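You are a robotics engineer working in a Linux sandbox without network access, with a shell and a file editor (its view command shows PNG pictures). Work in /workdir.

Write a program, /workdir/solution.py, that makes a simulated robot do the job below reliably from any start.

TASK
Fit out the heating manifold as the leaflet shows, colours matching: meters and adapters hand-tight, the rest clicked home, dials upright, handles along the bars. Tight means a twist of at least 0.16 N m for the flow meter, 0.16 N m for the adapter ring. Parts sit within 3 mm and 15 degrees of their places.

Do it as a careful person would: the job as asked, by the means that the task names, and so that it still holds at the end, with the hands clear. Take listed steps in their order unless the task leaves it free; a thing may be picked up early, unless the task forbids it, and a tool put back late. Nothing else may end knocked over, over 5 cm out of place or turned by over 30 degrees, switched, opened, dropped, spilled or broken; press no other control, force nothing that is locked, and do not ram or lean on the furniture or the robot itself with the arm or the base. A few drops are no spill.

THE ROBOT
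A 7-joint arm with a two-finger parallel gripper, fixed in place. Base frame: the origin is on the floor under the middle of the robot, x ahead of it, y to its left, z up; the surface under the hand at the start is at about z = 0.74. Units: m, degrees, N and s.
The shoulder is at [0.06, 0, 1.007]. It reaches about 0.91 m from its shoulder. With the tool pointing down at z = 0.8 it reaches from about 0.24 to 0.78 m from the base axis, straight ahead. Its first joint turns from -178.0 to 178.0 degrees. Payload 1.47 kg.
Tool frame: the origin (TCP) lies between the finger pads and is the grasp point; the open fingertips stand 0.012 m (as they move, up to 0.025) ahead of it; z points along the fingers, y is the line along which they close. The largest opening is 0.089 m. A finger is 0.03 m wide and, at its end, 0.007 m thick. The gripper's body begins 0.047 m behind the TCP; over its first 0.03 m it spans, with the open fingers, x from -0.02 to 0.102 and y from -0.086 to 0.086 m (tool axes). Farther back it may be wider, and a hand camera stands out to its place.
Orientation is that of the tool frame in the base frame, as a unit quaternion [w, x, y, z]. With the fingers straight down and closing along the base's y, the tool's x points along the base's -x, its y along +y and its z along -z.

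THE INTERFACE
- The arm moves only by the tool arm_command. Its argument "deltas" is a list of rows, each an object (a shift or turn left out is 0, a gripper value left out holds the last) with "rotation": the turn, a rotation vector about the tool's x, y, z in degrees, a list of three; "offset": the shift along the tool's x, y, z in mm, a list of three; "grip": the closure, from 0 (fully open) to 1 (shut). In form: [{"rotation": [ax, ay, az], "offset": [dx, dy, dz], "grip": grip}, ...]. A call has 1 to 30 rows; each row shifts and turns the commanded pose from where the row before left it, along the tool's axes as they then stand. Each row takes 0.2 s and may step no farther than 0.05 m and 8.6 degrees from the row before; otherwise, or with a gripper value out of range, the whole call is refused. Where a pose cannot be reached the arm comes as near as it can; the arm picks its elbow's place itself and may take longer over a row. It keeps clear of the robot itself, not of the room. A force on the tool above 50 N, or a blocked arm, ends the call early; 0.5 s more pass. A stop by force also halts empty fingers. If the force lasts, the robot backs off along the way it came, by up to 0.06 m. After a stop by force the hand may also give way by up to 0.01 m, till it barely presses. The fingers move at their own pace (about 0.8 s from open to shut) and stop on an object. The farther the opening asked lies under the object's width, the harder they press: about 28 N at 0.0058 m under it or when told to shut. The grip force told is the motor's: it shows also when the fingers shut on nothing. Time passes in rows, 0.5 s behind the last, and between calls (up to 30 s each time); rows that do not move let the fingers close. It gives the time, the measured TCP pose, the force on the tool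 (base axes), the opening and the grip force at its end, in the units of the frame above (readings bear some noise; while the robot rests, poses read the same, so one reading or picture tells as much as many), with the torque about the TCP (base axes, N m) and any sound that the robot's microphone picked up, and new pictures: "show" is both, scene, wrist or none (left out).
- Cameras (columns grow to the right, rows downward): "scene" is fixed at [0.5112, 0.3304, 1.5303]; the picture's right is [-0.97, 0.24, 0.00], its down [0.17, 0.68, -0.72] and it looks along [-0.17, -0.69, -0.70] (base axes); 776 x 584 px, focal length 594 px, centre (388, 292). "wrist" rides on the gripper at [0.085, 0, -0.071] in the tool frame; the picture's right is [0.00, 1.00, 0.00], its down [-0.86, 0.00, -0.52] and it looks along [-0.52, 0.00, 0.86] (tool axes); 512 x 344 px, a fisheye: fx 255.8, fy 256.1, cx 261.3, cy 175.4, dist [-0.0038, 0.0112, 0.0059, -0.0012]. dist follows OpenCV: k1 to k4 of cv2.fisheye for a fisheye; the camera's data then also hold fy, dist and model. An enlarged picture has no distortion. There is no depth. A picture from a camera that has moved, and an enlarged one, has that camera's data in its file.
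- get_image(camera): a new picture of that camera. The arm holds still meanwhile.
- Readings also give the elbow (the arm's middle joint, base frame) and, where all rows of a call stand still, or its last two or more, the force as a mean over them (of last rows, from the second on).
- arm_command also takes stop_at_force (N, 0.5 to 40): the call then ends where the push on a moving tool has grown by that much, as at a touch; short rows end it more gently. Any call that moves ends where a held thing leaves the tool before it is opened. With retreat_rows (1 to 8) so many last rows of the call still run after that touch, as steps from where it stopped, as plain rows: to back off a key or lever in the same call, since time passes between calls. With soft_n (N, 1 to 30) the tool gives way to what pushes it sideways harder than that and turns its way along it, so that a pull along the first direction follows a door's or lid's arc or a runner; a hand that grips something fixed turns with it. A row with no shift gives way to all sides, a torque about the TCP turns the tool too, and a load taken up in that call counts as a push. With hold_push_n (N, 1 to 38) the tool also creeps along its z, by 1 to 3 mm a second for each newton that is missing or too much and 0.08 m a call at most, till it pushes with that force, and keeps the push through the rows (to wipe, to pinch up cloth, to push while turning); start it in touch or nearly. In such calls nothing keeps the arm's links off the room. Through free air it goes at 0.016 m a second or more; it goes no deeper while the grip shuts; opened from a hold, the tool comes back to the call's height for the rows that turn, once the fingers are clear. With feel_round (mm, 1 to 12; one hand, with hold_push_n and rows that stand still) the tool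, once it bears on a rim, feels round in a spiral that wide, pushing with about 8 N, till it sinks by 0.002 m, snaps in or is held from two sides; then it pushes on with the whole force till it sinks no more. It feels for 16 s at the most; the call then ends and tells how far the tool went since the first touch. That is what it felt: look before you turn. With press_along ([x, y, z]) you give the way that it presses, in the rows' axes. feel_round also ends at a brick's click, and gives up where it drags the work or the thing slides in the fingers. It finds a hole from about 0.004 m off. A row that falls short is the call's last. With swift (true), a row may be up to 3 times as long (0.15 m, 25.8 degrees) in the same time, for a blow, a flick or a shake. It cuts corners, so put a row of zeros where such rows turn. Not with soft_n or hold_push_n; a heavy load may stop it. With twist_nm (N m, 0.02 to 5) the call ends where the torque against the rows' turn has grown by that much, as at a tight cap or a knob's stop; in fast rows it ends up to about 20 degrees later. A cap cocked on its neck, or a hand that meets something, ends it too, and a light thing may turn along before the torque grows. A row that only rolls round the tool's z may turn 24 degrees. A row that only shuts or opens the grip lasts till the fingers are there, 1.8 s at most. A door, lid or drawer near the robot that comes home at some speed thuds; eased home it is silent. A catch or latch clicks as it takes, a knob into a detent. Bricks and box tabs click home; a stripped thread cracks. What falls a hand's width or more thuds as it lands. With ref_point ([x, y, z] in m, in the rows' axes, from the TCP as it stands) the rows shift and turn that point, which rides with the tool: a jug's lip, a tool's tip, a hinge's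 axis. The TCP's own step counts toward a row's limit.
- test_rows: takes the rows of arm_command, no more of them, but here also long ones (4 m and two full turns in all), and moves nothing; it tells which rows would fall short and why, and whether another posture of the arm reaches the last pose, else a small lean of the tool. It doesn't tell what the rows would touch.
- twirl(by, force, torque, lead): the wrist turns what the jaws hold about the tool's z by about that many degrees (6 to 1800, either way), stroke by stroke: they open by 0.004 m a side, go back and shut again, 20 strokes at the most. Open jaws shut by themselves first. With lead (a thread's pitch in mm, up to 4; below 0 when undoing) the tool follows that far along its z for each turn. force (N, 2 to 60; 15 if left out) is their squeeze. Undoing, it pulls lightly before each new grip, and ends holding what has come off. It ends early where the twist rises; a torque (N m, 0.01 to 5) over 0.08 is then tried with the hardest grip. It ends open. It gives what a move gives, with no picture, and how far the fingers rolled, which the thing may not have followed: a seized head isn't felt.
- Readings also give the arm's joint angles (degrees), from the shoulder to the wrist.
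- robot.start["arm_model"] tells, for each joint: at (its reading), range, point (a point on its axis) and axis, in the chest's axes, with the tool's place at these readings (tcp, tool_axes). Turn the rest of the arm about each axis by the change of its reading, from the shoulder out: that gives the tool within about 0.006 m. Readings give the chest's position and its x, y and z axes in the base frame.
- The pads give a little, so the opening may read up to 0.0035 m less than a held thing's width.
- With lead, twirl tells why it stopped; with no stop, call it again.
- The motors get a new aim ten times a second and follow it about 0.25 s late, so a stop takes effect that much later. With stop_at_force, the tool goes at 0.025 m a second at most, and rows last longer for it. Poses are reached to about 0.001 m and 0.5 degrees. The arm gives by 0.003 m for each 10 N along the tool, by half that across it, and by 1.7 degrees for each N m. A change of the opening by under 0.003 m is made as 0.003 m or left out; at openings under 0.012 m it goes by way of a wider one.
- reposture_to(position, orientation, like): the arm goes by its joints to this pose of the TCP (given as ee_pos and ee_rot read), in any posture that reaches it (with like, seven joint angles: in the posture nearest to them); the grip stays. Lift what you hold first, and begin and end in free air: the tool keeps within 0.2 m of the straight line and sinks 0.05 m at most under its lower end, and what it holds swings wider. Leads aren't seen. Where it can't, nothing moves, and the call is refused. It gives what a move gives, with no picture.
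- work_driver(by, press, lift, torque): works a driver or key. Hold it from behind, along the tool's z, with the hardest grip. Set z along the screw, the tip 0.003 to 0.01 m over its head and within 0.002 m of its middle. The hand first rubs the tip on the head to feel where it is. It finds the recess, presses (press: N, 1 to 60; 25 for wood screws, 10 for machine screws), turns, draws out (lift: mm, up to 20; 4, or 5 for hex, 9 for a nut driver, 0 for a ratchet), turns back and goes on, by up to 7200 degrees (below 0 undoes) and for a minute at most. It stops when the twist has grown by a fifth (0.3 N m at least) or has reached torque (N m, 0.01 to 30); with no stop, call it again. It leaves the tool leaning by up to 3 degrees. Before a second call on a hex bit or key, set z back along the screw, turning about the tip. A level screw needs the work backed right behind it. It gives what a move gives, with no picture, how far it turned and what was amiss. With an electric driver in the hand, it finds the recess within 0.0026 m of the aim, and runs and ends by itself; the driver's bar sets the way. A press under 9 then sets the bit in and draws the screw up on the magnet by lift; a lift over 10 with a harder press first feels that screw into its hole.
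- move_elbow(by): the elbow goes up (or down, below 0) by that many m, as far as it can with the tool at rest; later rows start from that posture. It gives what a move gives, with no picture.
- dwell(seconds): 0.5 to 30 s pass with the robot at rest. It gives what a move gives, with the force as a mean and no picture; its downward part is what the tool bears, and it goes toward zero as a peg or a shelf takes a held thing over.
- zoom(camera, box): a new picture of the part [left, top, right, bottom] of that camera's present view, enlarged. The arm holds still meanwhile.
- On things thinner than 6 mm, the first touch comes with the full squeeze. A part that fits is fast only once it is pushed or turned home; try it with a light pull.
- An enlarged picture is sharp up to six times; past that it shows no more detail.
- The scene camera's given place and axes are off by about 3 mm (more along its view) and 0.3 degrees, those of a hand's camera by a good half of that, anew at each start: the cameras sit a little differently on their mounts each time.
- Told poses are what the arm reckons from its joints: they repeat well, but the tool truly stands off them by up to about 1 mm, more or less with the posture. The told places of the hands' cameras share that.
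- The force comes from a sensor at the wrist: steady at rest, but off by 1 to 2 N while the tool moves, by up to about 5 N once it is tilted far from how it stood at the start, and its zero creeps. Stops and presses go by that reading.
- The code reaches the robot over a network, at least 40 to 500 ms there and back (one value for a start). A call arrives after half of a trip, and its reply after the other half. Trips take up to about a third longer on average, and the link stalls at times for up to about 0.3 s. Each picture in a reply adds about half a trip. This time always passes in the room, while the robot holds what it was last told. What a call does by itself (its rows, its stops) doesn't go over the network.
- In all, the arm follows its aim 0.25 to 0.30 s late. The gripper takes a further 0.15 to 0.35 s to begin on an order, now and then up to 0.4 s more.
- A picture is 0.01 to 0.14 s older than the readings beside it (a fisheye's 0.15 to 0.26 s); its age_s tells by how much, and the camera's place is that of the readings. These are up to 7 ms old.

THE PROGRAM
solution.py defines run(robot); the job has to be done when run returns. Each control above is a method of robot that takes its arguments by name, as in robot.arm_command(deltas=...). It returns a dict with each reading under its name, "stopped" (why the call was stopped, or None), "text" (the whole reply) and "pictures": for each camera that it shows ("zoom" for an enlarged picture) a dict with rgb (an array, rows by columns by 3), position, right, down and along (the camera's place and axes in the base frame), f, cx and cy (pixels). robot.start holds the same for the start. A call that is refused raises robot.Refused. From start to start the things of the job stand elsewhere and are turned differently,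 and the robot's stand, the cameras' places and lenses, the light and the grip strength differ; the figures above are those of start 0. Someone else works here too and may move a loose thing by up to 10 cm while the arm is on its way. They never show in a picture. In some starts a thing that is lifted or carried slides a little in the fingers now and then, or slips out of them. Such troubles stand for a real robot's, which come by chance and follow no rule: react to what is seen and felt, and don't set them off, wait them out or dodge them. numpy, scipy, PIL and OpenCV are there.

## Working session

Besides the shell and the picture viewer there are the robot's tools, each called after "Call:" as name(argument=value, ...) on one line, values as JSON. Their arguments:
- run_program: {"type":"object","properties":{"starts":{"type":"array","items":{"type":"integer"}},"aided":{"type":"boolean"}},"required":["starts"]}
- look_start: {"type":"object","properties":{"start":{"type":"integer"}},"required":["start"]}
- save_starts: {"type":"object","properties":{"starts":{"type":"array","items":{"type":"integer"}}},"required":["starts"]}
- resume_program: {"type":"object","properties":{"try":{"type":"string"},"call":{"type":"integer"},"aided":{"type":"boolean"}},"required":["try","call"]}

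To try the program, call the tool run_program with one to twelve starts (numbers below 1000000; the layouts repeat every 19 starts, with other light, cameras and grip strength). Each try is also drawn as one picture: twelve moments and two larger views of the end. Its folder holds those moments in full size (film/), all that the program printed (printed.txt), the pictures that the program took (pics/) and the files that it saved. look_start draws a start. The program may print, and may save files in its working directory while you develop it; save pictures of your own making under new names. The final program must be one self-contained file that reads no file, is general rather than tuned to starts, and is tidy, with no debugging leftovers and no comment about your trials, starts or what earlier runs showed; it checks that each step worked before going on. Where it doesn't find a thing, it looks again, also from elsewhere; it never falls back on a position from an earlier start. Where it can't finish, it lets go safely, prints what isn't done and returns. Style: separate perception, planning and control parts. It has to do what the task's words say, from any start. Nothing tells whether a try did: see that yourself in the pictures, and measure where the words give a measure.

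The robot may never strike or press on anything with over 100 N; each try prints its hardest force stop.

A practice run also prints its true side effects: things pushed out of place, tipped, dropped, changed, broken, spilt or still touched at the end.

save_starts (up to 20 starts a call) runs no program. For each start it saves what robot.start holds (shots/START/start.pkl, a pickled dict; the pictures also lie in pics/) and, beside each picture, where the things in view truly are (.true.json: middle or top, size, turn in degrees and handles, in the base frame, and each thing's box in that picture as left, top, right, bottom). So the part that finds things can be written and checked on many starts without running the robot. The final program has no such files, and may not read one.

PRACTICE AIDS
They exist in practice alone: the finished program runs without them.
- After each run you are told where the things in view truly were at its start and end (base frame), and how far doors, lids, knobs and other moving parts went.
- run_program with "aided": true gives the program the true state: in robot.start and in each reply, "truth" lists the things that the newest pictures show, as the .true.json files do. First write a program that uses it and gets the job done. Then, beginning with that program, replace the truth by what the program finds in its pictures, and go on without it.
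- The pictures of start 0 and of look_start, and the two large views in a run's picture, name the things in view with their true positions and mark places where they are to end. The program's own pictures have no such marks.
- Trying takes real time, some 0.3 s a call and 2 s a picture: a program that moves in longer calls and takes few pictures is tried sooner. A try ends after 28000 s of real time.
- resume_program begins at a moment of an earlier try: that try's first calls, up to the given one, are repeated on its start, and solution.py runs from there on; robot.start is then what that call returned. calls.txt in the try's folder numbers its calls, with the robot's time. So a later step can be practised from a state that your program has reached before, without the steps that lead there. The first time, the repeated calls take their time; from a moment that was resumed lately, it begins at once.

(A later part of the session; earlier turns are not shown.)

```bash
cd /workdir && cat src/f_job.py
```

```text
# =============================================================================
# The job
# =============================================================================

class Scout:
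    """Gets about over the bench and looks at it."""
    # Places on the manifold to look down on, and from how high: the whole bench, then its nooks.
    OVERVIEW = [(0, 100, 420), (-340, 90, 420), (-340, -120, 420), (0, -130, 420), (340, -120, 420), (340, 90, 420)]
    NOOKS = [(-110, 0, 330), (60, 0, 330), (170, 160, 350), (-170, 160, 350), (-480, 170, 350), (-500, -150, 350),
             (-170, -210, 350), (170, -210, 350), (460, -190, 350), (460, 170, 350)]

    def __init__(self, robot):
        self.arm = Arm(robot)
        self.cameras = Cameras(robot, self.arm)
        self.bench = Bench()
        self.planner = Planner(Kinematics(robot.start), self.bench)
        self.held = None

    def rise(self, height):
        self.arm.slide(shift(z=height) @ self.arm.pose)

    def go(self, goal, opening=None):
        """Moves over all things to a pose in free air."""
        self.planner.joints = self.arm.joints
        openings = {round(self.arm.opening), round(opening or self.arm.opening)}
        route = self.planner.route(self.arm.pose, goal, openings, self.held and self.held.carried)
        if not alike(route[0], self.arm.pose, 2):
            self.arm.slide(route[0])
        self.arm.follow(route, opening)
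        if not alike(route[-1], self.arm.pose, 8):
            self.arm.slide(shift(z=80) @ self.arm.pose)
            raise Setback("the arm does not get there")
        self.arm.slide(goal)
        self.planner.joints = self.arm.joints
        self.check_grip()

    def check_grip(self):
        if self.held and self.arm.opening < self.held.hold.width - 5:
            raise Setback(f"the {self.held.carried.kind.name} slipped out of the fingers")

    def screens(self):
        """What hides the bench from the hand camera, loose parts and the hand aside."""
        held = self.held.carried.kind.hull if self.held else []
        return self.bench.screens() + [block.at(self.arm.pose @ self.held.carried.pose) for block in held]

    def look_down(self, place, height):
        """A view from that high over a place on the table."""
        place = np.append(place[:2], TABLE)
        self.go(self.planner.viewpoint(place, height), None if self.held else WIDEST)
        return self.cameras.zoom(place, 256, self.screens())

    def find_manifold(self):
        """Finds it with the fixed camera, and measures it and the hand camera's mount from close by."""
        for side in (40, -40, 80, -80):
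            rough, fit = spot_manifold(self.cameras.scene())
            if fit > 0.4:
                self.bench.place_manifold(rough)
                views = []
                for x, y, heading in ((-20, 0, 180), (-90, 0, 180), (0, -10, 90), (70, 0, 0), (-10, 10, -45)):
                    self.go(rough @ shift(x, y, 195) @ hand_pose(heading, 0), WIDEST)
                    views.append(self.cameras.zoom(mapped(rough, [x - 20 * np.cos(np.radians(heading)), 0, 80]), 256))
                manifold, mount, found = calibrate(views, rough)
                if found > 0.6:
                    self.bench.place_manifold(manifold)
                    self.cameras.mount = mount
                    return
            self.rise(TABLE + 380 - self.arm.pose[2, 3])
            self.arm.follow(turn(z=np.linspace(0, side, 60)) @ self.arm.pose)
        raise Setback("the manifold is not to be seen")

    def read_leaflet(self):
        """The actuators' colours from the valve end on."""
        for height, offset in ((310, 180), (360, 140), (270, 220), (400, 220)):
            plan = mapped(self.bench.leaflet, PLAN_PANEL.pose[:3, 3])
            self.go(self.planner.viewpoint(plan, height, (35, 50, 65), [offset]), WIDEST)
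            leaflet = find_leaflet(self.cameras.whole(), self.bench.manifold)
            if leaflet is not None:
                self.bench.leaflet = leaflet
                order = read_actuator_order(self.cameras.zoom(mapped(leaflet, PLAN_PANEL.pose[:3, 3]), 200), leaflet)
                if order:
                    return order
        raise Setback("the leaflet cannot be read")

    def survey(self):
        """Finds the loose parts."""
        views = [self.look_down(mapped(self.bench.manifold, [x, y, 0]), height) for x, y, height in self.OVERVIEW]
        self.cameras.grey = np.median([view.grey for view in views], 0)
        for view in views:
            view.grey = self.cameras.grey
            self.bench.take_in(view)
        self.search(KINDS, [(mapped(self.bench.manifold, [x, y, 0]), height) for x, y, height in self.NOOKS])

    def search(self, kinds, places):
        """Looks down on one place after the other till no part of these kinds is missing."""
        for place, height in places:
            if not any(self.bench.missing(kind) > (self.held is not None and self.held.carried.kind is kind) for kind in kinds):
                return
            with contextlib.suppress(Setback):
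                self.bench.take_in(self.look_down(place, height))

    def search_round(self, place, kind):
        """Looks at a place, and then farther and farther from it as long as such a part is missing."""
        with contextlib.suppress(Setback):
            self.bench.take_in(self.look_down(place, 330))
        places = [(mapped(self.bench.manifold, [x, y, 0]), height) for x, y, height in self.OVERVIEW + self.NOOKS]
        self.search([kind], sorted(places, key=lambda entry: norm((entry[0] - place)[:2]) - entry[1]))

    def sight(self, part):
        """The part as it shows now, from here or else from higher up."""
        for look in (lambda: self.cameras.zoom(part.middle, 280, self.screens()), lambda: self.look_down(part.middle, 330)):
            seen = [other for other in self.bench.take_in(look()) if other.kind is part.kind]
            seen = min(seen, key=lambda other: norm(other.middle - part.middle), default=None)
            if seen and norm(seen.middle - part.middle) < 25:
                return seen
        self.bench.forget(part)
        raise Setback(f"the {part.kind.name} is not where it was")

    def look_at_held(self):
        """Measures how the part lies between the fingers, and returns whether it has slid there."""
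        tool, carried = self.arm.pose, self.held.carried
        part = Part(carried.kind, tool @ carried.pose)
        view = self.cameras.zoom(part.middle, 190)
        seen, slid = find_in_hand(view, part, moved_to(tool, mapped(part.pose, self.held.hold.point)))
        self.held.carried = Part(carried.kind, inv(tool) @ with_dial_read(view, seen).pose, seen.match)
        return slid


class Handler(Scout):
    """Picks loose parts up, sets them down and stands them up."""

    def take(self, part, seat):
        """Picks a part up for its next move toward the seat."""
        for looks in range(6):
            grasp = self.planner.move_for(part, seat)
            if grasp is None:
                self.planner.shunned.append(part.pose)
                raise Setback(f"there is no way to grasp the {part.kind.name}")
            if looks == 5 or looks and alike(self.planner.favoured, grasp.tool, 15):
                break
            self.go(self.planner.hover(grasp.tool, WIDEST), WIDEST)
            self.planner.favoured = grasp.tool
            part = self.sight(part)
        self.planner.favoured = None
        self.go(self.planner.hover(grasp.tool, grasp.opening), grasp.opening)
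        self.planner.shunned.append(grasp.tool)
        if self.arm.touch(grasp.tool, 4, 5) and not alike(grasp.tool, self.arm.pose, 2):
            raise Setback(f"the hand met something on its way down to the {part.kind.name}")
        self.arm.grip(0)
        self.bench.forget(part)
        if abs(self.arm.opening - grasp.hold.width + 1) > 4:
            self.arm.grip(grasp.opening)
            raise Setback(f"the fingers did not close on the {part.kind.name}")
        self.planner.shunned.pop()
        grasp.carried = Part(part.kind, inv(self.arm.pose) @ part.pose)
        grasp.carried.pose[1, 3] -= mapped(grasp.carried.pose, grasp.hold.point)[1]
        self.held = grasp

    def release(self, gap):
        self.arm.grip(min(self.held.hold.width + 2 * gap, WIDEST))
        self.held = None

    def set_down(self, seat, near=None):
        """Puts the held part on the table, upright if it can, and returns it."""
        held, width = self.held, self.held.hold.width
        for _ in range(3):
            lean = self.planner.attainable(held.carried, width, held.lean or 0)
            tool = self.planner.placing(held.carried, width, lean, seat, self.arm.pose[:3, 3] if near is None else near)
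            spot = mapped(tool, held.carried.middle)
            self.go(shift(z=Planner.HOVER) @ tool)
            if not self.look_at_held():
                break
        tool = self.planner.lowered(held.carried, width, lean, heading_of(tool), spot)
        self.arm.slide(shift(z=Planner.HOVER - 5) @ tool)
        if self.arm.touch(shift(z=4) @ tool, 4, 5) and not alike(tool, self.arm.pose, 9):
            self.planner.shunned.append(tool)
            raise Setback("something is in the way on the table")
        self.arm.touch(shift(z=-6) @ tool, 0.8, 2.5)
        self.check_grip()
        part = Part(held.carried.kind, came_to_rest(Part(held.carried.kind, self.arm.pose @ held.carried.pose), lean), 0.6)
        self.release(8)
        self.bench.loose.append(part)
        self.rise(30)
        return part

    def make_room(self, part):
        """Moves loose parts aside that hinder grasping this one."""
        for _ in range(3):
            other = self.planner.hindrance(part)
            if other is None:
                return
            self.take(other, self.bench.seat_for(other.kind))
            self.set_down(self.bench.seat_for(other.kind), part.middle + 300 * unit(other.middle - part.middle))
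            part = min(self.bench.of_kind(part.kind) or [part], key=lambda known: norm(known.middle - part.middle))

    def fetch(self, seat):
        """Gets a part for the seat into the hand, upright and held from above."""
        if not self.bench.of_kind(seat.kind):
            self.search_round(seat.pose(self.bench.manifold)[:3, 3], seat.kind)
        if not self.bench.of_kind(seat.kind):
            raise Setback(f"no {seat.kind.name} is to be seen")
        self.make_room(self.planner.next_part(seat))
        part = self.planner.next_part(seat)
        for _ in range(6):
            self.take(part, seat)
            if self.held.lean is None:
                return
            part = self.set_down(seat)
        raise Setback(f"the {seat.kind.name} does not come to stand")


class Fitter(Handler):
    """Fits the parts one by one."""
    TIGHT = 0.26
    ATTEMPTS = 8

    def tool_at(self, seat, heading, height):
        """The tool's pose at which the held part stands upright on the seat's axis at that height."""
        carried = self.held.carried.pose
        return seat.pose(self.bench.manifold, height) @ turn(z=heading + bearing((hand_pose(0, 0) @ carried)[:3, 0])) @ inv(carried)

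    def held_height(self):
        return (inv(self.bench.manifold) @ self.arm.pose @ self.held.carried.pose)[2, 3]

    def insert(self, seat):
        """Brings the held part onto its seat."""
        self.go(self.tool_at(seat, self.planner.fitting_heading(seat, self.held.carried), seat.mouth + 36))
        self.look_at_held()
        if not self.held.square:
            raise Setback(f"the {seat.kind.name} has slid in the fingers")
        mouth = seat.pose(self.bench.manifold, BAR_TOP[seat.y] + 10)[:3, 3]
        self.bench.manifold = refit_manifold(self.cameras.zoom(mouth, 200, self.screens()[len(PIPEWORK):]), self.bench.measured)
        heading = self.planner.fitting_heading(seat, self.held.carried)
        self.arm.slide(self.tool_at(seat, heading, seat.mouth + 30))
        if self.arm.touch(self.tool_at(seat, heading, seat.mouth + 4), 4, 5):
            raise Setback("something is in the way over the seat")
        self.arm.touch(self.tool_at(seat, heading, seat.rest - 3), 1.5 if seat.mouth < seat.rest + 20 else 2.5, 3)
        if self.held_height() > seat.rest + 2:
            self.arm.feel_round()
        self.check_grip()
        if self.held_height() > seat.rest + 2.5:
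            raise Setback(f"the {seat.kind.name} does not go onto its seat")

    def regrip(self, seat, heading, height):
        """Shuts the open fingers on the part that stands on the seat at that height."""
        hold = seat.kind.holds[0]
        tool = seat.pose(self.bench.manifold, height + hold.tcp_height) @ hand_pose(heading, 0)
        self.arm.slide(tool, 10)
        self.arm.grip(0)
        self.held = Grasp(tool, Part(seat.kind, inv(self.arm.pose) @ seat.pose(self.bench.manifold, height)), hold, hold.width + 7, 0)
        self.check_grip()

    def heading(self):
        return heading_of(inv(self.bench.manifold) @ self.arm.pose)

    def comes_off(self):
        """Tries the held part with a light pull."""
        return not self.arm.touch(shift(z=6) @ self.arm.pose, 0.4, 3)

    def push(self, seat, forces, clicks, sinking):
        """Pushes ever harder till the part clicks or the tool has sunk by that much."""
        floor = self.arm.pose[2, 3] - sinking - seat.rest + seat.home
        for force in forces:
            if self.arm.clicks == clicks and self.arm.pose[2, 3] > floor:
                self.arm.press(force)

    def click(self, seat, clicks):
        """Presses the part home: in the fingers, and if that is not enough with the fingertips on its top."""
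        self.push(seat, (10, 16, 22, 27, 32), clicks, 4)
        self.arm.press(1)
        self.release(4)
        if self.arm.clicks > clicks:
            return
        heading, kind = self.heading(), seat.kind
        top = seat.pose(self.bench.manifold, seat.rest + kind.shoulder + finger_reach(kind.straddle)) @ hand_pose(heading, 0)
        self.rise(top[2, 3] + 12 - self.arm.pose[2, 3])
        self.arm.grip(kind.straddle)
        self.arm.slide(shift(z=9) @ top)
        self.arm.touch(shift(z=-12) @ top, 1, 4)
        self.push(seat, (20, 30, 38, 38), clicks, 6)
        if self.arm.clicks == clicks:
            self.arm.touch(shift(z=-5) @ self.arm.pose, 0.4, 8)
        self.arm.press(1)
        self.rise(15)
        if self.arm.clicks == clicks:
            self.arm.grip(kind.holds[0].width + 8)
            self.regrip(seat, heading, seat.rest)
            if self.comes_off():
                raise Setback(f"the {kind.name} does not click")
            self.release(4)

    def wind_back(self, seat, start, end, turned):
        """Lets go of the part, turns the hand from the `start` heading's side to `end`, and takes hold again."""
        self.release(3.5)
        self.arm.roll((self.heading() - start + 180) % 360 - 180 + start - end)
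        self.regrip(seat, end, max(seat.rest - turned * THREAD_LEAD / 360, seat.home))

    def tighten(self):
        """Turns on in small steps as long as the twist rises, and returns whether the part got tight."""
        slack, twists = self.arm.twist, []
        while len(twists) < 14 and (len(twists) < 4 or twists[-1] > 0.1):
            self.arm.roll(3)
            twists.append(self.arm.twist - slack)
            if twists[-1] > self.TIGHT:
                return True
        return np.mean(twists[-4:]) > 0.8 * self.TIGHT

    def screw(self, seat):
        """Starts the thread under a light push, and turns the part in stroke by stroke."""
        first, last = self.planner.sweep(seat)
        middle, turned, tight = (first + last) / 2, 0.0, False

        def left():
            return wrap(self.heading() - middle) + middle - last

        before = left()
        poses = nudged(self.arm.pose, np.outer(np.linspace(0, -before, int(before / 8) + 2), np.eye(6)[5]), seat.pose(self.bench.manifold))
        stopped = self.arm.command(steps_of(inv(poses[:-1]) @ poses[1:]), hold_push_n=4, twist_nm=0.14)
        self.arm.press(1)
        while not tight and turned < 1.5 * THREAD_TURN:
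            turned += before - left()
            self.wind_back(seat, middle, first, turned)
            before = left()
            tight = stopped and self.tighten()
            if not tight:
                swing = Arm.ROLL if turned + before < 0.9 * THREAD_TURN else 10
                stopped = self.arm.roll(left(), THREAD_LEAD, swing, twist_nm=0.14)
        if tight and turned > 0.8 * THREAD_TURN:
            self.release(3.5)
            return
        for turned in np.arange(min(turned, THREAD_TURN), -120, last - first):
            self.wind_back(seat, middle, last, turned)
            self.arm.roll(last - first, THREAD_LEAD)
        if not self.comes_off():
            self.release(3.5)
        raise Setback(f"the {seat.kind.name} {'is cocked on its thread' if tight else 'does not get tight'}")

    def fit(self, seat):
        self.fetch(seat)
        clicks = self.arm.clicks
        self.insert(seat)
        if seat.screwed:
            self.screw(seat)
        else:
            self.click(seat, clicks)
        seat.done = True
        self.rise(50)

    def recover(self, seat):
        """Gets the hand clear and empty, and looks at what has become of things."""
        self.planner.favoured = None
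        place = self.arm.pose[:3, 3]
        for _ in range(4):
            try:
                if self.held and self.arm.opening < self.held.hold.width - 5:
                    self.held = None
                if self.arm.touch(shift(z=40) @ self.arm.pose, 4, 12) and self.held:
                    self.release(4)
                if self.held:
                    self.set_down(self.bench.seat_for(self.held.carried.kind))
                self.search_round(place, seat.kind)
                return
            except Setback as setback:
                print(f"{setback}; trying again")

    def attempt(self, step, seat, done):
        for _ in range(self.ATTEMPTS):
            try:
                if not done():
                    step()
                return
            except Setback as setback:
                print(f"{seat}: {setback}; trying again")
                self.recover(seat)

    def bring_out(self, seat):
        """Moves the parts for this seat into the open that the ones fitted before would shut in."""
        for _ in range(seat.kind.count):
            part = self.planner.to_be_shut_in(seat)
            if part is None:
                return
            self.make_room(part)
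            self.take(min(self.bench.of_kind(part.kind) or [part], key=lambda known: norm(known.middle - part.middle)), seat)
            self.set_down(seat)

    def work(self):
        self.find_manifold()
        self.bench.seats = seats_in_order(self.read_leaflet())
        self.survey()
        for seat in {seat.kind: seat for seat in self.bench.seats}.values():
            self.attempt(lambda: self.bring_out(seat), seat, lambda: False)
        for seat in self.bench.seats:
            if seat.on is None or seat.on.done:
                self.attempt(lambda: self.fit(seat), seat, lambda: seat.done)
        self.rise(80)


def run(robot):
    fitter = Fitter(robot)
    try:
        fitter.work()
    except Setback as setback:
        print(f"Stopped: {setback}")
    for seat in fitter.bench.seats:
        if not seat.done:
            print(f"Not done: {seat}")
```

```bash
cd /workdir && cat src/d_planning.py
```

```text
# =============================================================================
# Planning
# =============================================================================

def hand_pose(heading, tilt):
    """The tool pointing down with its x at that heading, its fingers then swung toward it."""
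    return turn(z=heading) @ turn(x=180) @ turn(y=tilt)


def heading_of(tool):
    return bearing(tool[..., :3, 1]) + 90


def alike(pose, poses, within):
    """Which poses lie within that many millimetres and degrees of the one."""
    steps = steps_of(inv(pose) @ poses)
    return (norm(steps[..., :3], axis=-1) < within) & (norm(steps[..., 3:], axis=-1) < within)


@lru_cache(maxsize=None)
def hand_points(*openings):
    """Points on the hand, in the tool's frame, with the fingers at each of these openings."""
    fingers = [block.surface(4 if block.half[2] == 20 else 8) for opening in openings for block in finger_blocks(opening)]
    return np.concatenate(fingers + [block.grown(1).surface(12) for block in HAND_BODY] + [block.grown(4).surface(9) for block in HAND_CAMERA])


@lru_cache(maxsize=None)
def hand_extremes(opening):
    return extremes(hand_points(opening))


class Kinematics:
    """The arm's joints, and the postures in which it is to work."""
    LOWEST = np.array([-170, -70, -45, 12, -115, -60, -166])
    HIGHEST = np.array([170, 110, 45, 146, 115, 140, 166])
    EASE = np.array([1, 1, 0.08, 1, 1, 1, 1])

    def __init__(self, start):
        model, chest = start["arm_model"], np.eye(4)
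        chest[:3, :3] = np.transpose(start["chest axes"])
        chest[:3, 3] = 1000 * np.array(start["chest position"])
        self.rest = np.array(model["at"])
        self.points = mapped(chest, 1000 * np.array(model["point"]))
        self.axes = unit(np.array(model["axis"]) @ chest[:3, :3].T)
        self.tool = chest @ motion(np.append(1000 * np.array(model["tcp"]), Rotation.from_matrix(
            np.transpose(model["tool_axes"])).as_rotvec(degrees=True)))
        self.shoulder = self.points[0]

    def forward(self, joints):
        """For rows of joint angles: the tool's poses, and the joints' places and axes."""
        frame = np.tile(np.eye(4), (len(joints), 1, 1))
        points, axes = [], []
        for point, axis, angles in zip(self.points, self.axes, (joints - self.rest).T):
            points.append(mapped(frame, point))
            axes.append(frame[:, :3, :3] @ axis)
            joint = motion(np.outer(angles, np.append(np.zeros(3), axis)))
            joint[:, :3, 3] = point - joint[:, :3, :3] @ point
            frame = frame @ joint
        return frame @ self.tool, np.stack(points, 1), np.stack(axes, 1)

    def solve(self, tools):
        """Joint angles for the tool's poses, and whether they reach them."""
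        azimuth = bearing(tools[:, :3, 3] - self.shoulder)
        joints = np.tile([0.0, 15, 0, 75, 0, 60, 0], (len(tools), 1))
        joints[:, 0], joints[:, 6] = azimuth, wrap(azimuth - heading_of(tools))
        for _ in range(24):
            joints = np.clip(joints, self.LOWEST, self.HIGHEST)
            reached, points, axes = self.forward(joints)
            askew = np.degrees(np.cross(reached[:, :3, :3], tools[:, :3, :3], axis=1).sum(2) / 2)
            misses = np.concatenate([tools[:, :3, 3] - reached[:, :3, 3], 5 * askew], 1)
            if np.abs(misses).max() < 0.05:
                break
            effects = np.concatenate([np.radians(np.cross(axes, reached[:, None, :3, 3] - points)), 5 * axes], 2)
            eased = effects * self.EASE[:, None]
            step = (eased @ np.linalg.solve(effects.swapaxes(1, 2) @ eased + 0.02 * np.eye(6), misses[..., None]))[..., 0]
            joints += step / np.maximum(1, np.abs(step).max(1, keepdims=True) / 20)
        return np.clip(joints, self.LOWEST, self.HIGHEST), norm(misses, axis=1) < 1

    def underside(self, joints):
        """Points under the wrist and the forearm."""
        _, points, axes = self.forward(joints)
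        centres = points[:, 5, None] - axes[:, 4, None] * np.arange(0, 300, 50)[:, None]
        ball = 58 * unit(grid(np.linspace(-1, 1, 5), np.linspace(-1, 1, 5), [-0.5]))
        return (centres[:, :, None] + ball).reshape(len(joints), -1, 3)


class Relief:
    """A map, to the millimetre, of how high things stand on the table."""
    SIZE, CORNER = (1100, 1600), (800, 500)

    def __init__(self, manifold, blocks):
        self.to_map = shift(*self.CORNER) @ inv(manifold)
        self.heights = np.zeros(self.SIZE, np.uint16)
        self.widened = {}
        for block in sorted(blocks, key=lambda block: block.top):
            corners = mapped(turn(z=np.arange(0, 360, 15)), [1, 0, 0]) if block.round else grid([-1, 1], [-1, 1], [0])[[0, 1, 3, 2]]
            outline = mapped(self.to_map @ block.pose, corners * block.half)[:, :2]
            cv2.fillConvexPoly(self.heights, np.round(16 * outline).astype(np.int32), int(np.ceil(block.top - TABLE)), shift=4)

    def read(self, image, points):
        cells = np.round(mapped(self.to_map, points.reshape(-1, 3))).astype(int)
        return image[np.clip(cells[:, 1], 0, self.SIZE[0] - 1), np.clip(cells[:, 0], 0, self.SIZE[1] - 1)].reshape(points.shape[:-1])

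    def lift(self, points, margin):
        """How far each set of points would have to rise to keep that margin from all things."""
        if margin not in self.widened:
            wide = cv2.dilate(self.heights, cv2.getStructuringElement(cv2.MORPH_ELLIPSE, (2 * margin + 1,) * 2))
            self.widened[margin] = np.where(wide > 0, wide + margin, 0).astype(np.uint16)
        return (TABLE + self.read(self.widened[margin], points) - points[..., 2]).max(-1)

    def free_radius(self, points):
        return self.read(cv2.distanceTransform((self.heights == 0).astype(np.uint8), cv2.DIST_L2, 3), points)


@dataclass
class Grasp:
    """The tool's pose at a part, and how the part then lies between the fingers."""
    tool: np.ndarray
    carried: Part
    hold: Hold
    opening: float
    cost: float
    lean: float = None  # the lean at which the part is to be set down, unless it goes to its seat

    @property
    def square(self):
        """Whether the part lies along the tool, and deep enough between the fingers to be fitted."""
        depth = finger_reach(self.hold.width) - mapped(self.carried.pose, self.hold.point)[2]
        return lean_of(self.carried.pose) > 176 and 1 < depth < self.hold.dip + 4


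class Planner:
    """Chooses grasps, places on the table, viewpoints and routes."""
    HOVER = 80.0
    TILTS = np.arange(-44, 65, 4.0)
    CRAMP = {9: 0.0, 5: 0.7, 3: 2.0, 2: 4.5, 1: 8.0, 0: 16.0}  # what it costs to have only that margin
    EXTRA_MOVE = 4.0

    def __init__(self, kinematics, bench):
        self.kinematics, self.bench = kinematics, bench
        self.joints = np.zeros(7)
        self.shunned, self.favoured = [], None

    def relief(self, without=(), more=()):
        """The heights of all things on the bench, without some loose parts or seats and with more seats filled."""
        seats = [seat for seat in self.bench.seats if seat.done or seat in more]
        parts = [part for part in self.bench.loose if part not in without]
        parts += [Part(seat.kind, seat.pose(self.bench.manifold)) for seat in seats if seat not in without]
        return Relief(self.bench.manifold, self.bench.fixtures() + [block for part in parts for block in part.obstacles()])

    def cramp(self, relief, points):
        """The cost of how near each set of points comes to things."""
        costs = np.full(len(points), np.inf)
        left = np.flatnonzero(relief.lift(points, 0) <= 0)
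        for margin, cost in self.CRAMP.items():
            clear = relief.lift(points[left], margin) <= 0
            costs[left[clear]] = cost
            left = left[~clear]
        return costs

    def strain(self, relief, tools, rise=HOVER + 30):
        """The cost of the arm's posture at each pose, which it must be able to rise from."""
        joints, reached = self.kinematics.solve(np.concatenate([tools, shift(z=rise) @ tools]))
        joints, reached = joints[:len(tools)], reached.reshape(2, -1).all(0)
        reached &= relief.lift(self.kinematics.underside(joints), 9) <= 0
        costs = (0.002 * np.abs(joints - self.joints).max(1) + ramp(joints[:, 3], 125, 146) + ramp(np.abs(joints[:, 6]), 135, 166)
                 + ramp(np.abs(joints[:, 4]), 50, 115) + 2 * ramp(joints[:, 5], 25, 0) * ramp(np.abs(joints[:, 4]), 10, 50))
        for shunned in self.shunned:
            costs += 3 * alike(shunned, tools, 25)
        return np.where(reached, costs, np.inf)

    def assess(self, relief, tools, openings, costs, part=None):
        """Adds the costs of the hand's room and of the arm's posture, as far as a pose may still be the best."""
        points = hand_points(*openings)
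        fingers = hand_points(max(openings))
        fingers = fingers[fingers[:, 2] > -50][::2]
        order = np.argsort(costs)[:np.isfinite(costs).sum()]
        totals = np.full(len(tools), np.inf)
        for batch in np.array_split(order, len(order) // 150 + 1):
            if not len(batch) or costs[batch[0]] > totals.min():
                break
            sums = costs[batch] + self.cramp(relief, mapped(tools[batch], points))
            for block in part.kind.hull if part else ():
                sums[block.at(part.pose).distance(mapped(tools[batch], fingers)).min(1) < 1.5] = np.inf
            fine = np.isfinite(sums)
            if fine.any():
                totals[batch[fine]] = sums[fine] + self.strain(relief, tools[batch[fine]])
        return totals

    @staticmethod
    def headings(part, hold):
        """The tool's headings at which the fingers close as the hold asks."""
        axis = part.pose[:3, {"x": 0, "y": 1}.get(hold.closing, 2)]
        if hold.closing == "across":
            return np.arange(0, 360, 10.0) if abs(axis[2]) > 0.97 else bearing(axis) + np.array([0, 180])
        return bearing(axis) + np.array([-90, 90]) if abs(axis[2]) < 0.35 else np.zeros(0)

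    @staticmethod
    def stances(kind, carried, width, lean):
        """For parts held so: the tool's best tilt for setting them down at that lean, and its cost."""
        tilts = np.arange(-50, 65.0)
        ups = hand_pose(0, tilts)[:, 2, :3].T
        room = (hand_extremes(width) @ ups).min(0) - (mapped(carried, kind.extremes) @ ups).min(1)
        miss = np.abs(np.degrees(np.arccos(np.clip(carried[:, :3, 2] @ ups, -1, 1))) - lean) / (kind.wobble if lean == 0 else 12)
        if kind.shape.blocks:
            miss += np.degrees(np.abs(carried[:, :3, 0] @ ups)) / 8
        costs = 2 * miss ** 2 + 30 * np.maximum(miss - 1, 0) + 3 * np.maximum(1.5 - room, 0) + (tilts / 50) ** 4
        return tilts[costs.argmin(1)], costs.min(1)

    def pinches(self, part, hold, tilts, lean=None):
        """The tool's poses for taking a part by that hold off a bare table, and their costs.

        With `lean`, it has to be possible to set the part down so."""
        headings = self.headings(part, hold)
        slides = [0] if len(tilts) == 1 else [-11, -6, 0, 6, 11] if len(headings) > 2 else [-11, -8, -4, 0, 4, 8, 11]
        if not len(headings):
            return np.zeros((0, 4, 4)), np.zeros(0)
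        heading, tilt, slide, dip = grid(headings, tilts, slides, np.unique(np.minimum([3.5, 5.5, 7.5, 20], hold.dip))).T
        tools = moved_to(hand_pose(heading, tilt), mapped(part.pose, hold.point)) @ shift(x=slide, z=dip - finger_reach(hold.width))
        costs = hold.cost + 0.012 * slide ** 2 + 7 * (1 / dip - 1 / hold.dip) + (tilt / 50) ** 2
        fine = mapped(tools, hand_extremes(hold.width))[..., 2].min(-1) > TABLE + 1.5
        tools, costs = tools[fine], costs[fine]
        if lean is not None and abs(lean - lean_of(part.pose)) > 20:
            costs += self.stances(part.kind, inv(tools) @ part.pose, hold.width, lean)[1]
        return tools[costs < 15], costs[costs < 15]

    def best_grasp(self, part, relief, hold, tools, costs):
        """The best of these pinches among the things round the part; its cost is infinite if none will do."""
        eyes = (shift(z=self.HOVER) @ tools @ LENS)[:, None, :3, 3]
        costs = costs + 3 * (relief.lift(part.middle + (eyes - part.middle) * np.linspace(0.1, 1, 40)[:, None], 3) > 0)
        if self.favoured is not None:
            costs -= 1.5 * alike(self.favoured, tools, 9)
        options = []
        for gap, cost in ((8, 0), (5, 0.8), (3, 2.5)):
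            opening = min(hold.width + 2 * gap, WIDEST)
            totals = self.assess(relief, tools, (hold.width, opening), costs + cost, part)
            best = totals.argmin()
            options.append(Grasp(tools[best], Part(part.kind, inv(tools[best]) @ part.pose), hold, opening, totals[best]))
            if totals[best] < costs.min() + cost + 1.5:
                break
        return min(options, key=lambda grasp: grasp.cost)

    def seat_costs(self, seat):
        """For the tool's headings at a seat, in steps of 5 degrees on the manifold: the cost of working there."""
        hold = seat.kind.holds[0]
        tools = seat.pose(self.bench.manifold, seat.home + hold.tcp_height) @ hand_pose(np.arange(0, 360, 5), 0)
        relief = self.relief([seat, seat.on])
        points = hand_points(hold.width, hold.width + 8)
        points = np.where(points[:, 2:] > 15, points - 4 * UP, points)[np.hypot(points[:, 0], points[:, 1]) > 16]
        return self.cramp(relief, mapped(tools, points)) + self.strain(relief, tools)

    def seat_heading(self, seat, costs, carried):
        """For parts held so: the tool's best heading on the manifold for fitting them, and its cost."""
        if not seat.kind.facings:
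            return np.full(len(carried), 5.0 * costs.argmin()), np.full(len(carried), costs.min())
        headings = np.array(seat.kind.facings) - bearing((hand_pose(0, 0) @ carried)[:, :3, 0])[:, None]
        options = costs[np.round(headings / 5).astype(int) % 72]
        return headings[np.arange(len(carried)), options.argmin(1)], options.min(1)

    def sweep(self, seat):
        """The headings on the manifold between which the tool can turn a part on its seat, the greater first."""
        costs = self.seat_costs(seat)
        ahead = bearing(seat.pose(self.bench.manifold)[:3, 3] - self.kinematics.shoulder) - bearing(self.bench.manifold[:3, 0])
        headings = 5 * np.round(ahead / 5) + np.arange(-150, 151, 5)
        runs = [list(run) for free, run in itertools.groupby(headings, lambda heading: costs[int(heading / 5) % 72] < 4) if free]
        if not runs:
            raise Setback("there is no room to turn it")
        run = max(runs, key=len)
        return run[-1], run[0]

    def fitting_heading(self, seat, carried):
        """The tool's heading on the manifold at which to bring a part held so onto its seat."""
        if seat.screwed:
            return self.sweep(seat)[0]
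        (heading,), (cost,) = self.seat_heading(seat, self.seat_costs(seat), carried.pose[None])
        if not np.isfinite(cost):
            raise Setback("there is no room for the hand at the seat")
        return heading

    def move_for(self, part, seat, relief=None, forward_only=False):
        """The grasp that best brings the part nearer to being fitted, or None.

        It is taken to its seat, or set down more upright, or just shifted to an easier place."""
        kind, now = part.kind, lean_of(part.pose)
        relief = relief or self.relief([part])
        ways = []
        if now < 8:
            tools, costs = self.pinches(part, kind.holds[0], [0])
            at_seat = self.seat_costs(seat)
            if len(tools):
                ways.append((kind.holds[0], None, tools, costs + self.seat_heading(seat, at_seat, inv(tools) @ part.pose)[1] - at_seat.min()))

        def add_ways(lean, further):
            for hold in kind.holds:
                tools, costs = self.pinches(part, hold, self.TILTS, lean)
                if len(tools):
                    ways.append((hold, lean, tools, costs + further + self.EXTRA_MOVE))

        def best_of(ways, best):
            for hold, lean, tools, costs in sorted(ways, key=lambda way: way[3].min()):
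                if costs.min() + 0.5 < (best.cost if best else np.inf):
                    grasp = self.best_grasp(part, relief, hold, tools, costs)
                    if grasp.cost < (best.cost if best else np.inf):
                        best, grasp.lean = grasp, lean
            return best

        for lean in kind.rests:
            if lean < now - 30 or lean == 0 and now >= 8:
                add_ways(lean, 8 * (lean > 0))
        best = best_of(ways, None)
        ideal = min([costs.min() for *_, costs in ways] + [10])
        if not forward_only and (best is None or best.cost > ideal + self.EXTRA_MOVE):
            ways = []
            add_ways(min(kind.rests, key=lambda lean: abs(lean - now)), ideal)
            best = best_of(ways, best)
        return best

    def effort(self, part, without=(), more=()):
        """The cost of a part's next move on the bench as `relief` changes it."""
        grasp = self.move_for(part, self.bench.seat_for(part.kind), self.relief([part, *without], more))
        return grasp.cost if grasp else 100.0

    def next_part(self, seat):
        """The loose part to be fetched for a seat."""
        def cost(part):
            failures = sum(norm(pose[:2, 3] - part.middle[:2]) < 40 for pose in self.shunned)
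            way = norm(part.middle - seat.pose(self.bench.manifold)[:3, 3])
            return way / 300 + (not part.upright) + 2 * failures + 3 * ramp(part.match, 0.42, 0.3)

        return min(self.bench.of_kind(seat.kind), key=cost)

    def hindrance(self, part):
        """A loose part that is worth moving to get at this one, or None."""
        near = [other for other in self.bench.loose if other is not part and norm(other.middle - part.middle) < 170]
        effort = self.effort(part) if near else 0
        if effort < 14 or self.effort(part, near) > effort - 8:
            return None
        costs = [self.effort(part, [other]) + self.effort(other) + norm(other.middle - part.middle) / 20 for other in near]
        return near[np.argmin(costs)]

    def to_be_shut_in(self, seat):
        """A loose part for this seat that will be much harder to grasp when the seats before it are filled, or None."""
        earlier = self.bench.seats[:self.bench.seats.index(seat)]
        for part in self.bench.of_kind(seat.kind):
            if min(norm((part.middle - other.pose(self.bench.manifold)[:3, 3])[:2]) for other in earlier or [seat]) < 190:
                others = [other for other in self.bench.loose if other is not part]
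                later = self.effort(part, others, earlier)
                if later > 12 and later > self.effort(part, others) + 5:
                    return part
        return None

    def hover(self, tool, opening):
        """A pose over this one at which the fingers can stand that wide."""
        return shift(z=max(self.HOVER, self.relief().lift(mapped(tool, hand_points(opening)), 15))) @ tool

    def attainable(self, carried, width, lean):
        """That lean if a part held so can be set down at it, or else the one at which it best can."""
        return min(carried.kind.rests, key=lambda rest: self.stances(carried.kind, carried.pose[None], width, rest)[1][0] + 15 * (rest != lean))

    def spots(self, relief, near):
        """Open places on the table well within reach, the best first, with their costs."""
        spots = mapped(self.bench.manifold, grid(np.arange(-520, 480, 15), np.arange(-255, 100, 15), [0]))
        reach, free = norm((spots - self.kinematics.shoulder)[:, :2], axis=1), relief.free_radius(spots)
        edge = BENCH.at(self.bench.manifold).distance(spots * [1, 1, 0] + UP * TABLE)
        costs = 4 * ramp(free, 95, 40) + norm((spots - near)[:, :2], axis=1) / 250 + ramp(np.abs(reach - 470), 60, 160) + ramp(edge, -100, -70)
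        costs[(free < 42) | (reach < 330) | (reach > 640)] = np.inf
        chosen = []
        while len(chosen) < 12 and np.isfinite(costs.min()):
            chosen.append((spots[costs.argmin()], costs.min()))
            costs[norm(spots - chosen[-1][0], axis=1) < 55] = np.inf
        return chosen

    def lowered(self, carried, width, lean, heading, spot):
        """The tool's poses at which a held part touches the table over a spot at that lean."""
        tilt = self.stances(carried.kind, carried.pose[None], width, lean)[0][0]
        tools = hand_pose(heading, tilt)
        points = np.concatenate([mapped(carried.pose, carried.kind.extremes), hand_extremes(width)])
        lowest = mapped(hand_pose(0, tilt), points)[:, 2].min()
        return moved_to(tools, (spot - mapped(tools, carried.middle)) * [1, 1, 0] + UP * (TABLE - lowest))

    def placing(self, carried, width, lean, seat, near):
        """The tool's pose for setting a held part down where it can best be taken further."""
        relief = self.relief()
        spots = self.spots(relief, near)
        if not spots:
            raise Setback("there is no room on the table")
        headings = np.arange(0, 360, 15.0)
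        tools = np.concatenate([self.lowered(carried, width, lean, headings, spot) for spot, _ in spots])
        costs = self.assess(relief, shift(z=1) @ tools, (width, min(width + 16, WIDEST)), np.repeat([cost for _, cost in spots], len(headings)))
        best = (np.inf, None)
        for index in np.argsort(costs)[:min(30, np.isfinite(costs).sum())]:
            if costs[index] + (self.EXTRA_MOVE + 3.5) * (lean > 0) + 1.5 > best[0]:
                break
            placed = Part(carried.kind, tools[index] @ carried.pose)
            placed.pose = came_to_rest(placed, lean)
            onward = self.move_for(placed, seat, relief, forward_only=True)
            best = min(best, (costs[index] + (onward.cost if onward else 50), tools[index]), key=lambda option: option[0])
        if best[1] is None:
            raise Setback("no place on the table can be reached")
        return best[1]

    def viewpoint(self, target, height, tilts=(21, 35, 50), offsets=(0, 70, 140, 220)):
        """A pose of the tool from which the hand camera looks down on a point."""
        inward = unit((self.kinematics.shoulder - target) * [1, 1, 0])
        rows = grid(bearing(-inward) + np.arange(-90, 91, 30), tilts, offsets)
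        cameras = moved_to(hand_pose(rows[:, 0], rows[:, 1]) @ LENS, target + UP * height + rows[:, 2:] * inward)
        tools = cameras @ inv(LENS)
        seen = mapped(inv(cameras), target)
        relief = self.relief()
        costs = (rows[:, 2] / 60 + np.abs(rows[:, 0] - bearing(-inward)) / 90 + norm(unit(seen)[:, :2] - [0, -0.17], axis=1) * 4
                 + self.strain(relief, tools, 0) + np.where(relief.lift(mapped(tools, hand_points(WIDEST)), 15) > 0, np.inf, 0))
        if not np.isfinite(costs.min()):
            raise Setback("the place cannot be looked at")
        return tools[costs.argmin()]

    def route(self, start, goal, openings, carried=None):
        """Poses that lead from straight above the start to straight above the goal, clear of everything."""
        target, reached = self.kinematics.solve(goal[None])
        if not reached[0]:
            raise Setback("the place is out of reach")
        shares = np.linspace(0, 1, 121)[:, None]
        joints = self.joints + shares * (target - self.joints)
        poses = self.kinematics.forward(joints)[0]
        poses = poses @ motion((1 - shares) * steps_of(inv(poses[0]) @ start) + shares * steps_of(inv(poses[-1]) @ goal))
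        points = hand_points(*openings)
        if carried:
            points = np.concatenate([points, mapped(carried.pose, carried.kind.outline)])
        points = np.concatenate([mapped(poses, points), self.kinematics.underside(joints)], 1)
        heights = poses[:, 2, 3] + np.maximum(self.relief().lift(points, 15), TABLE + 75 - points[..., 2].min(1))
        heights[[0, -1]] = np.maximum(heights[[0, -1]], poses[[0, -1], 2, 3])
        heights[0], heights[-1] = heights[:4].max(), heights[-4:].max()
        hull = ConvexHull(np.concatenate([np.stack([shares[:, 0], heights], 1), [[0, 0], [1, 0]]]))
        knots = np.sort(hull.vertices[hull.vertices < len(shares)])
        poses[:, 2, 3] = np.interp(shares[:, 0], shares[knots, 0], heights[knots])
        return poses


def came_to_rest(part, lean):
    """The pose that a part takes on the table when it is let go near that lean."""
    pose = nudged(part.pose, [0, 0, 0, 0, lean - lean_of(part.pose), 0], part.pivot())
    return shift(z=TABLE - mapped(pose, part.kind.outline)[:, 2].min()) @ pose
```

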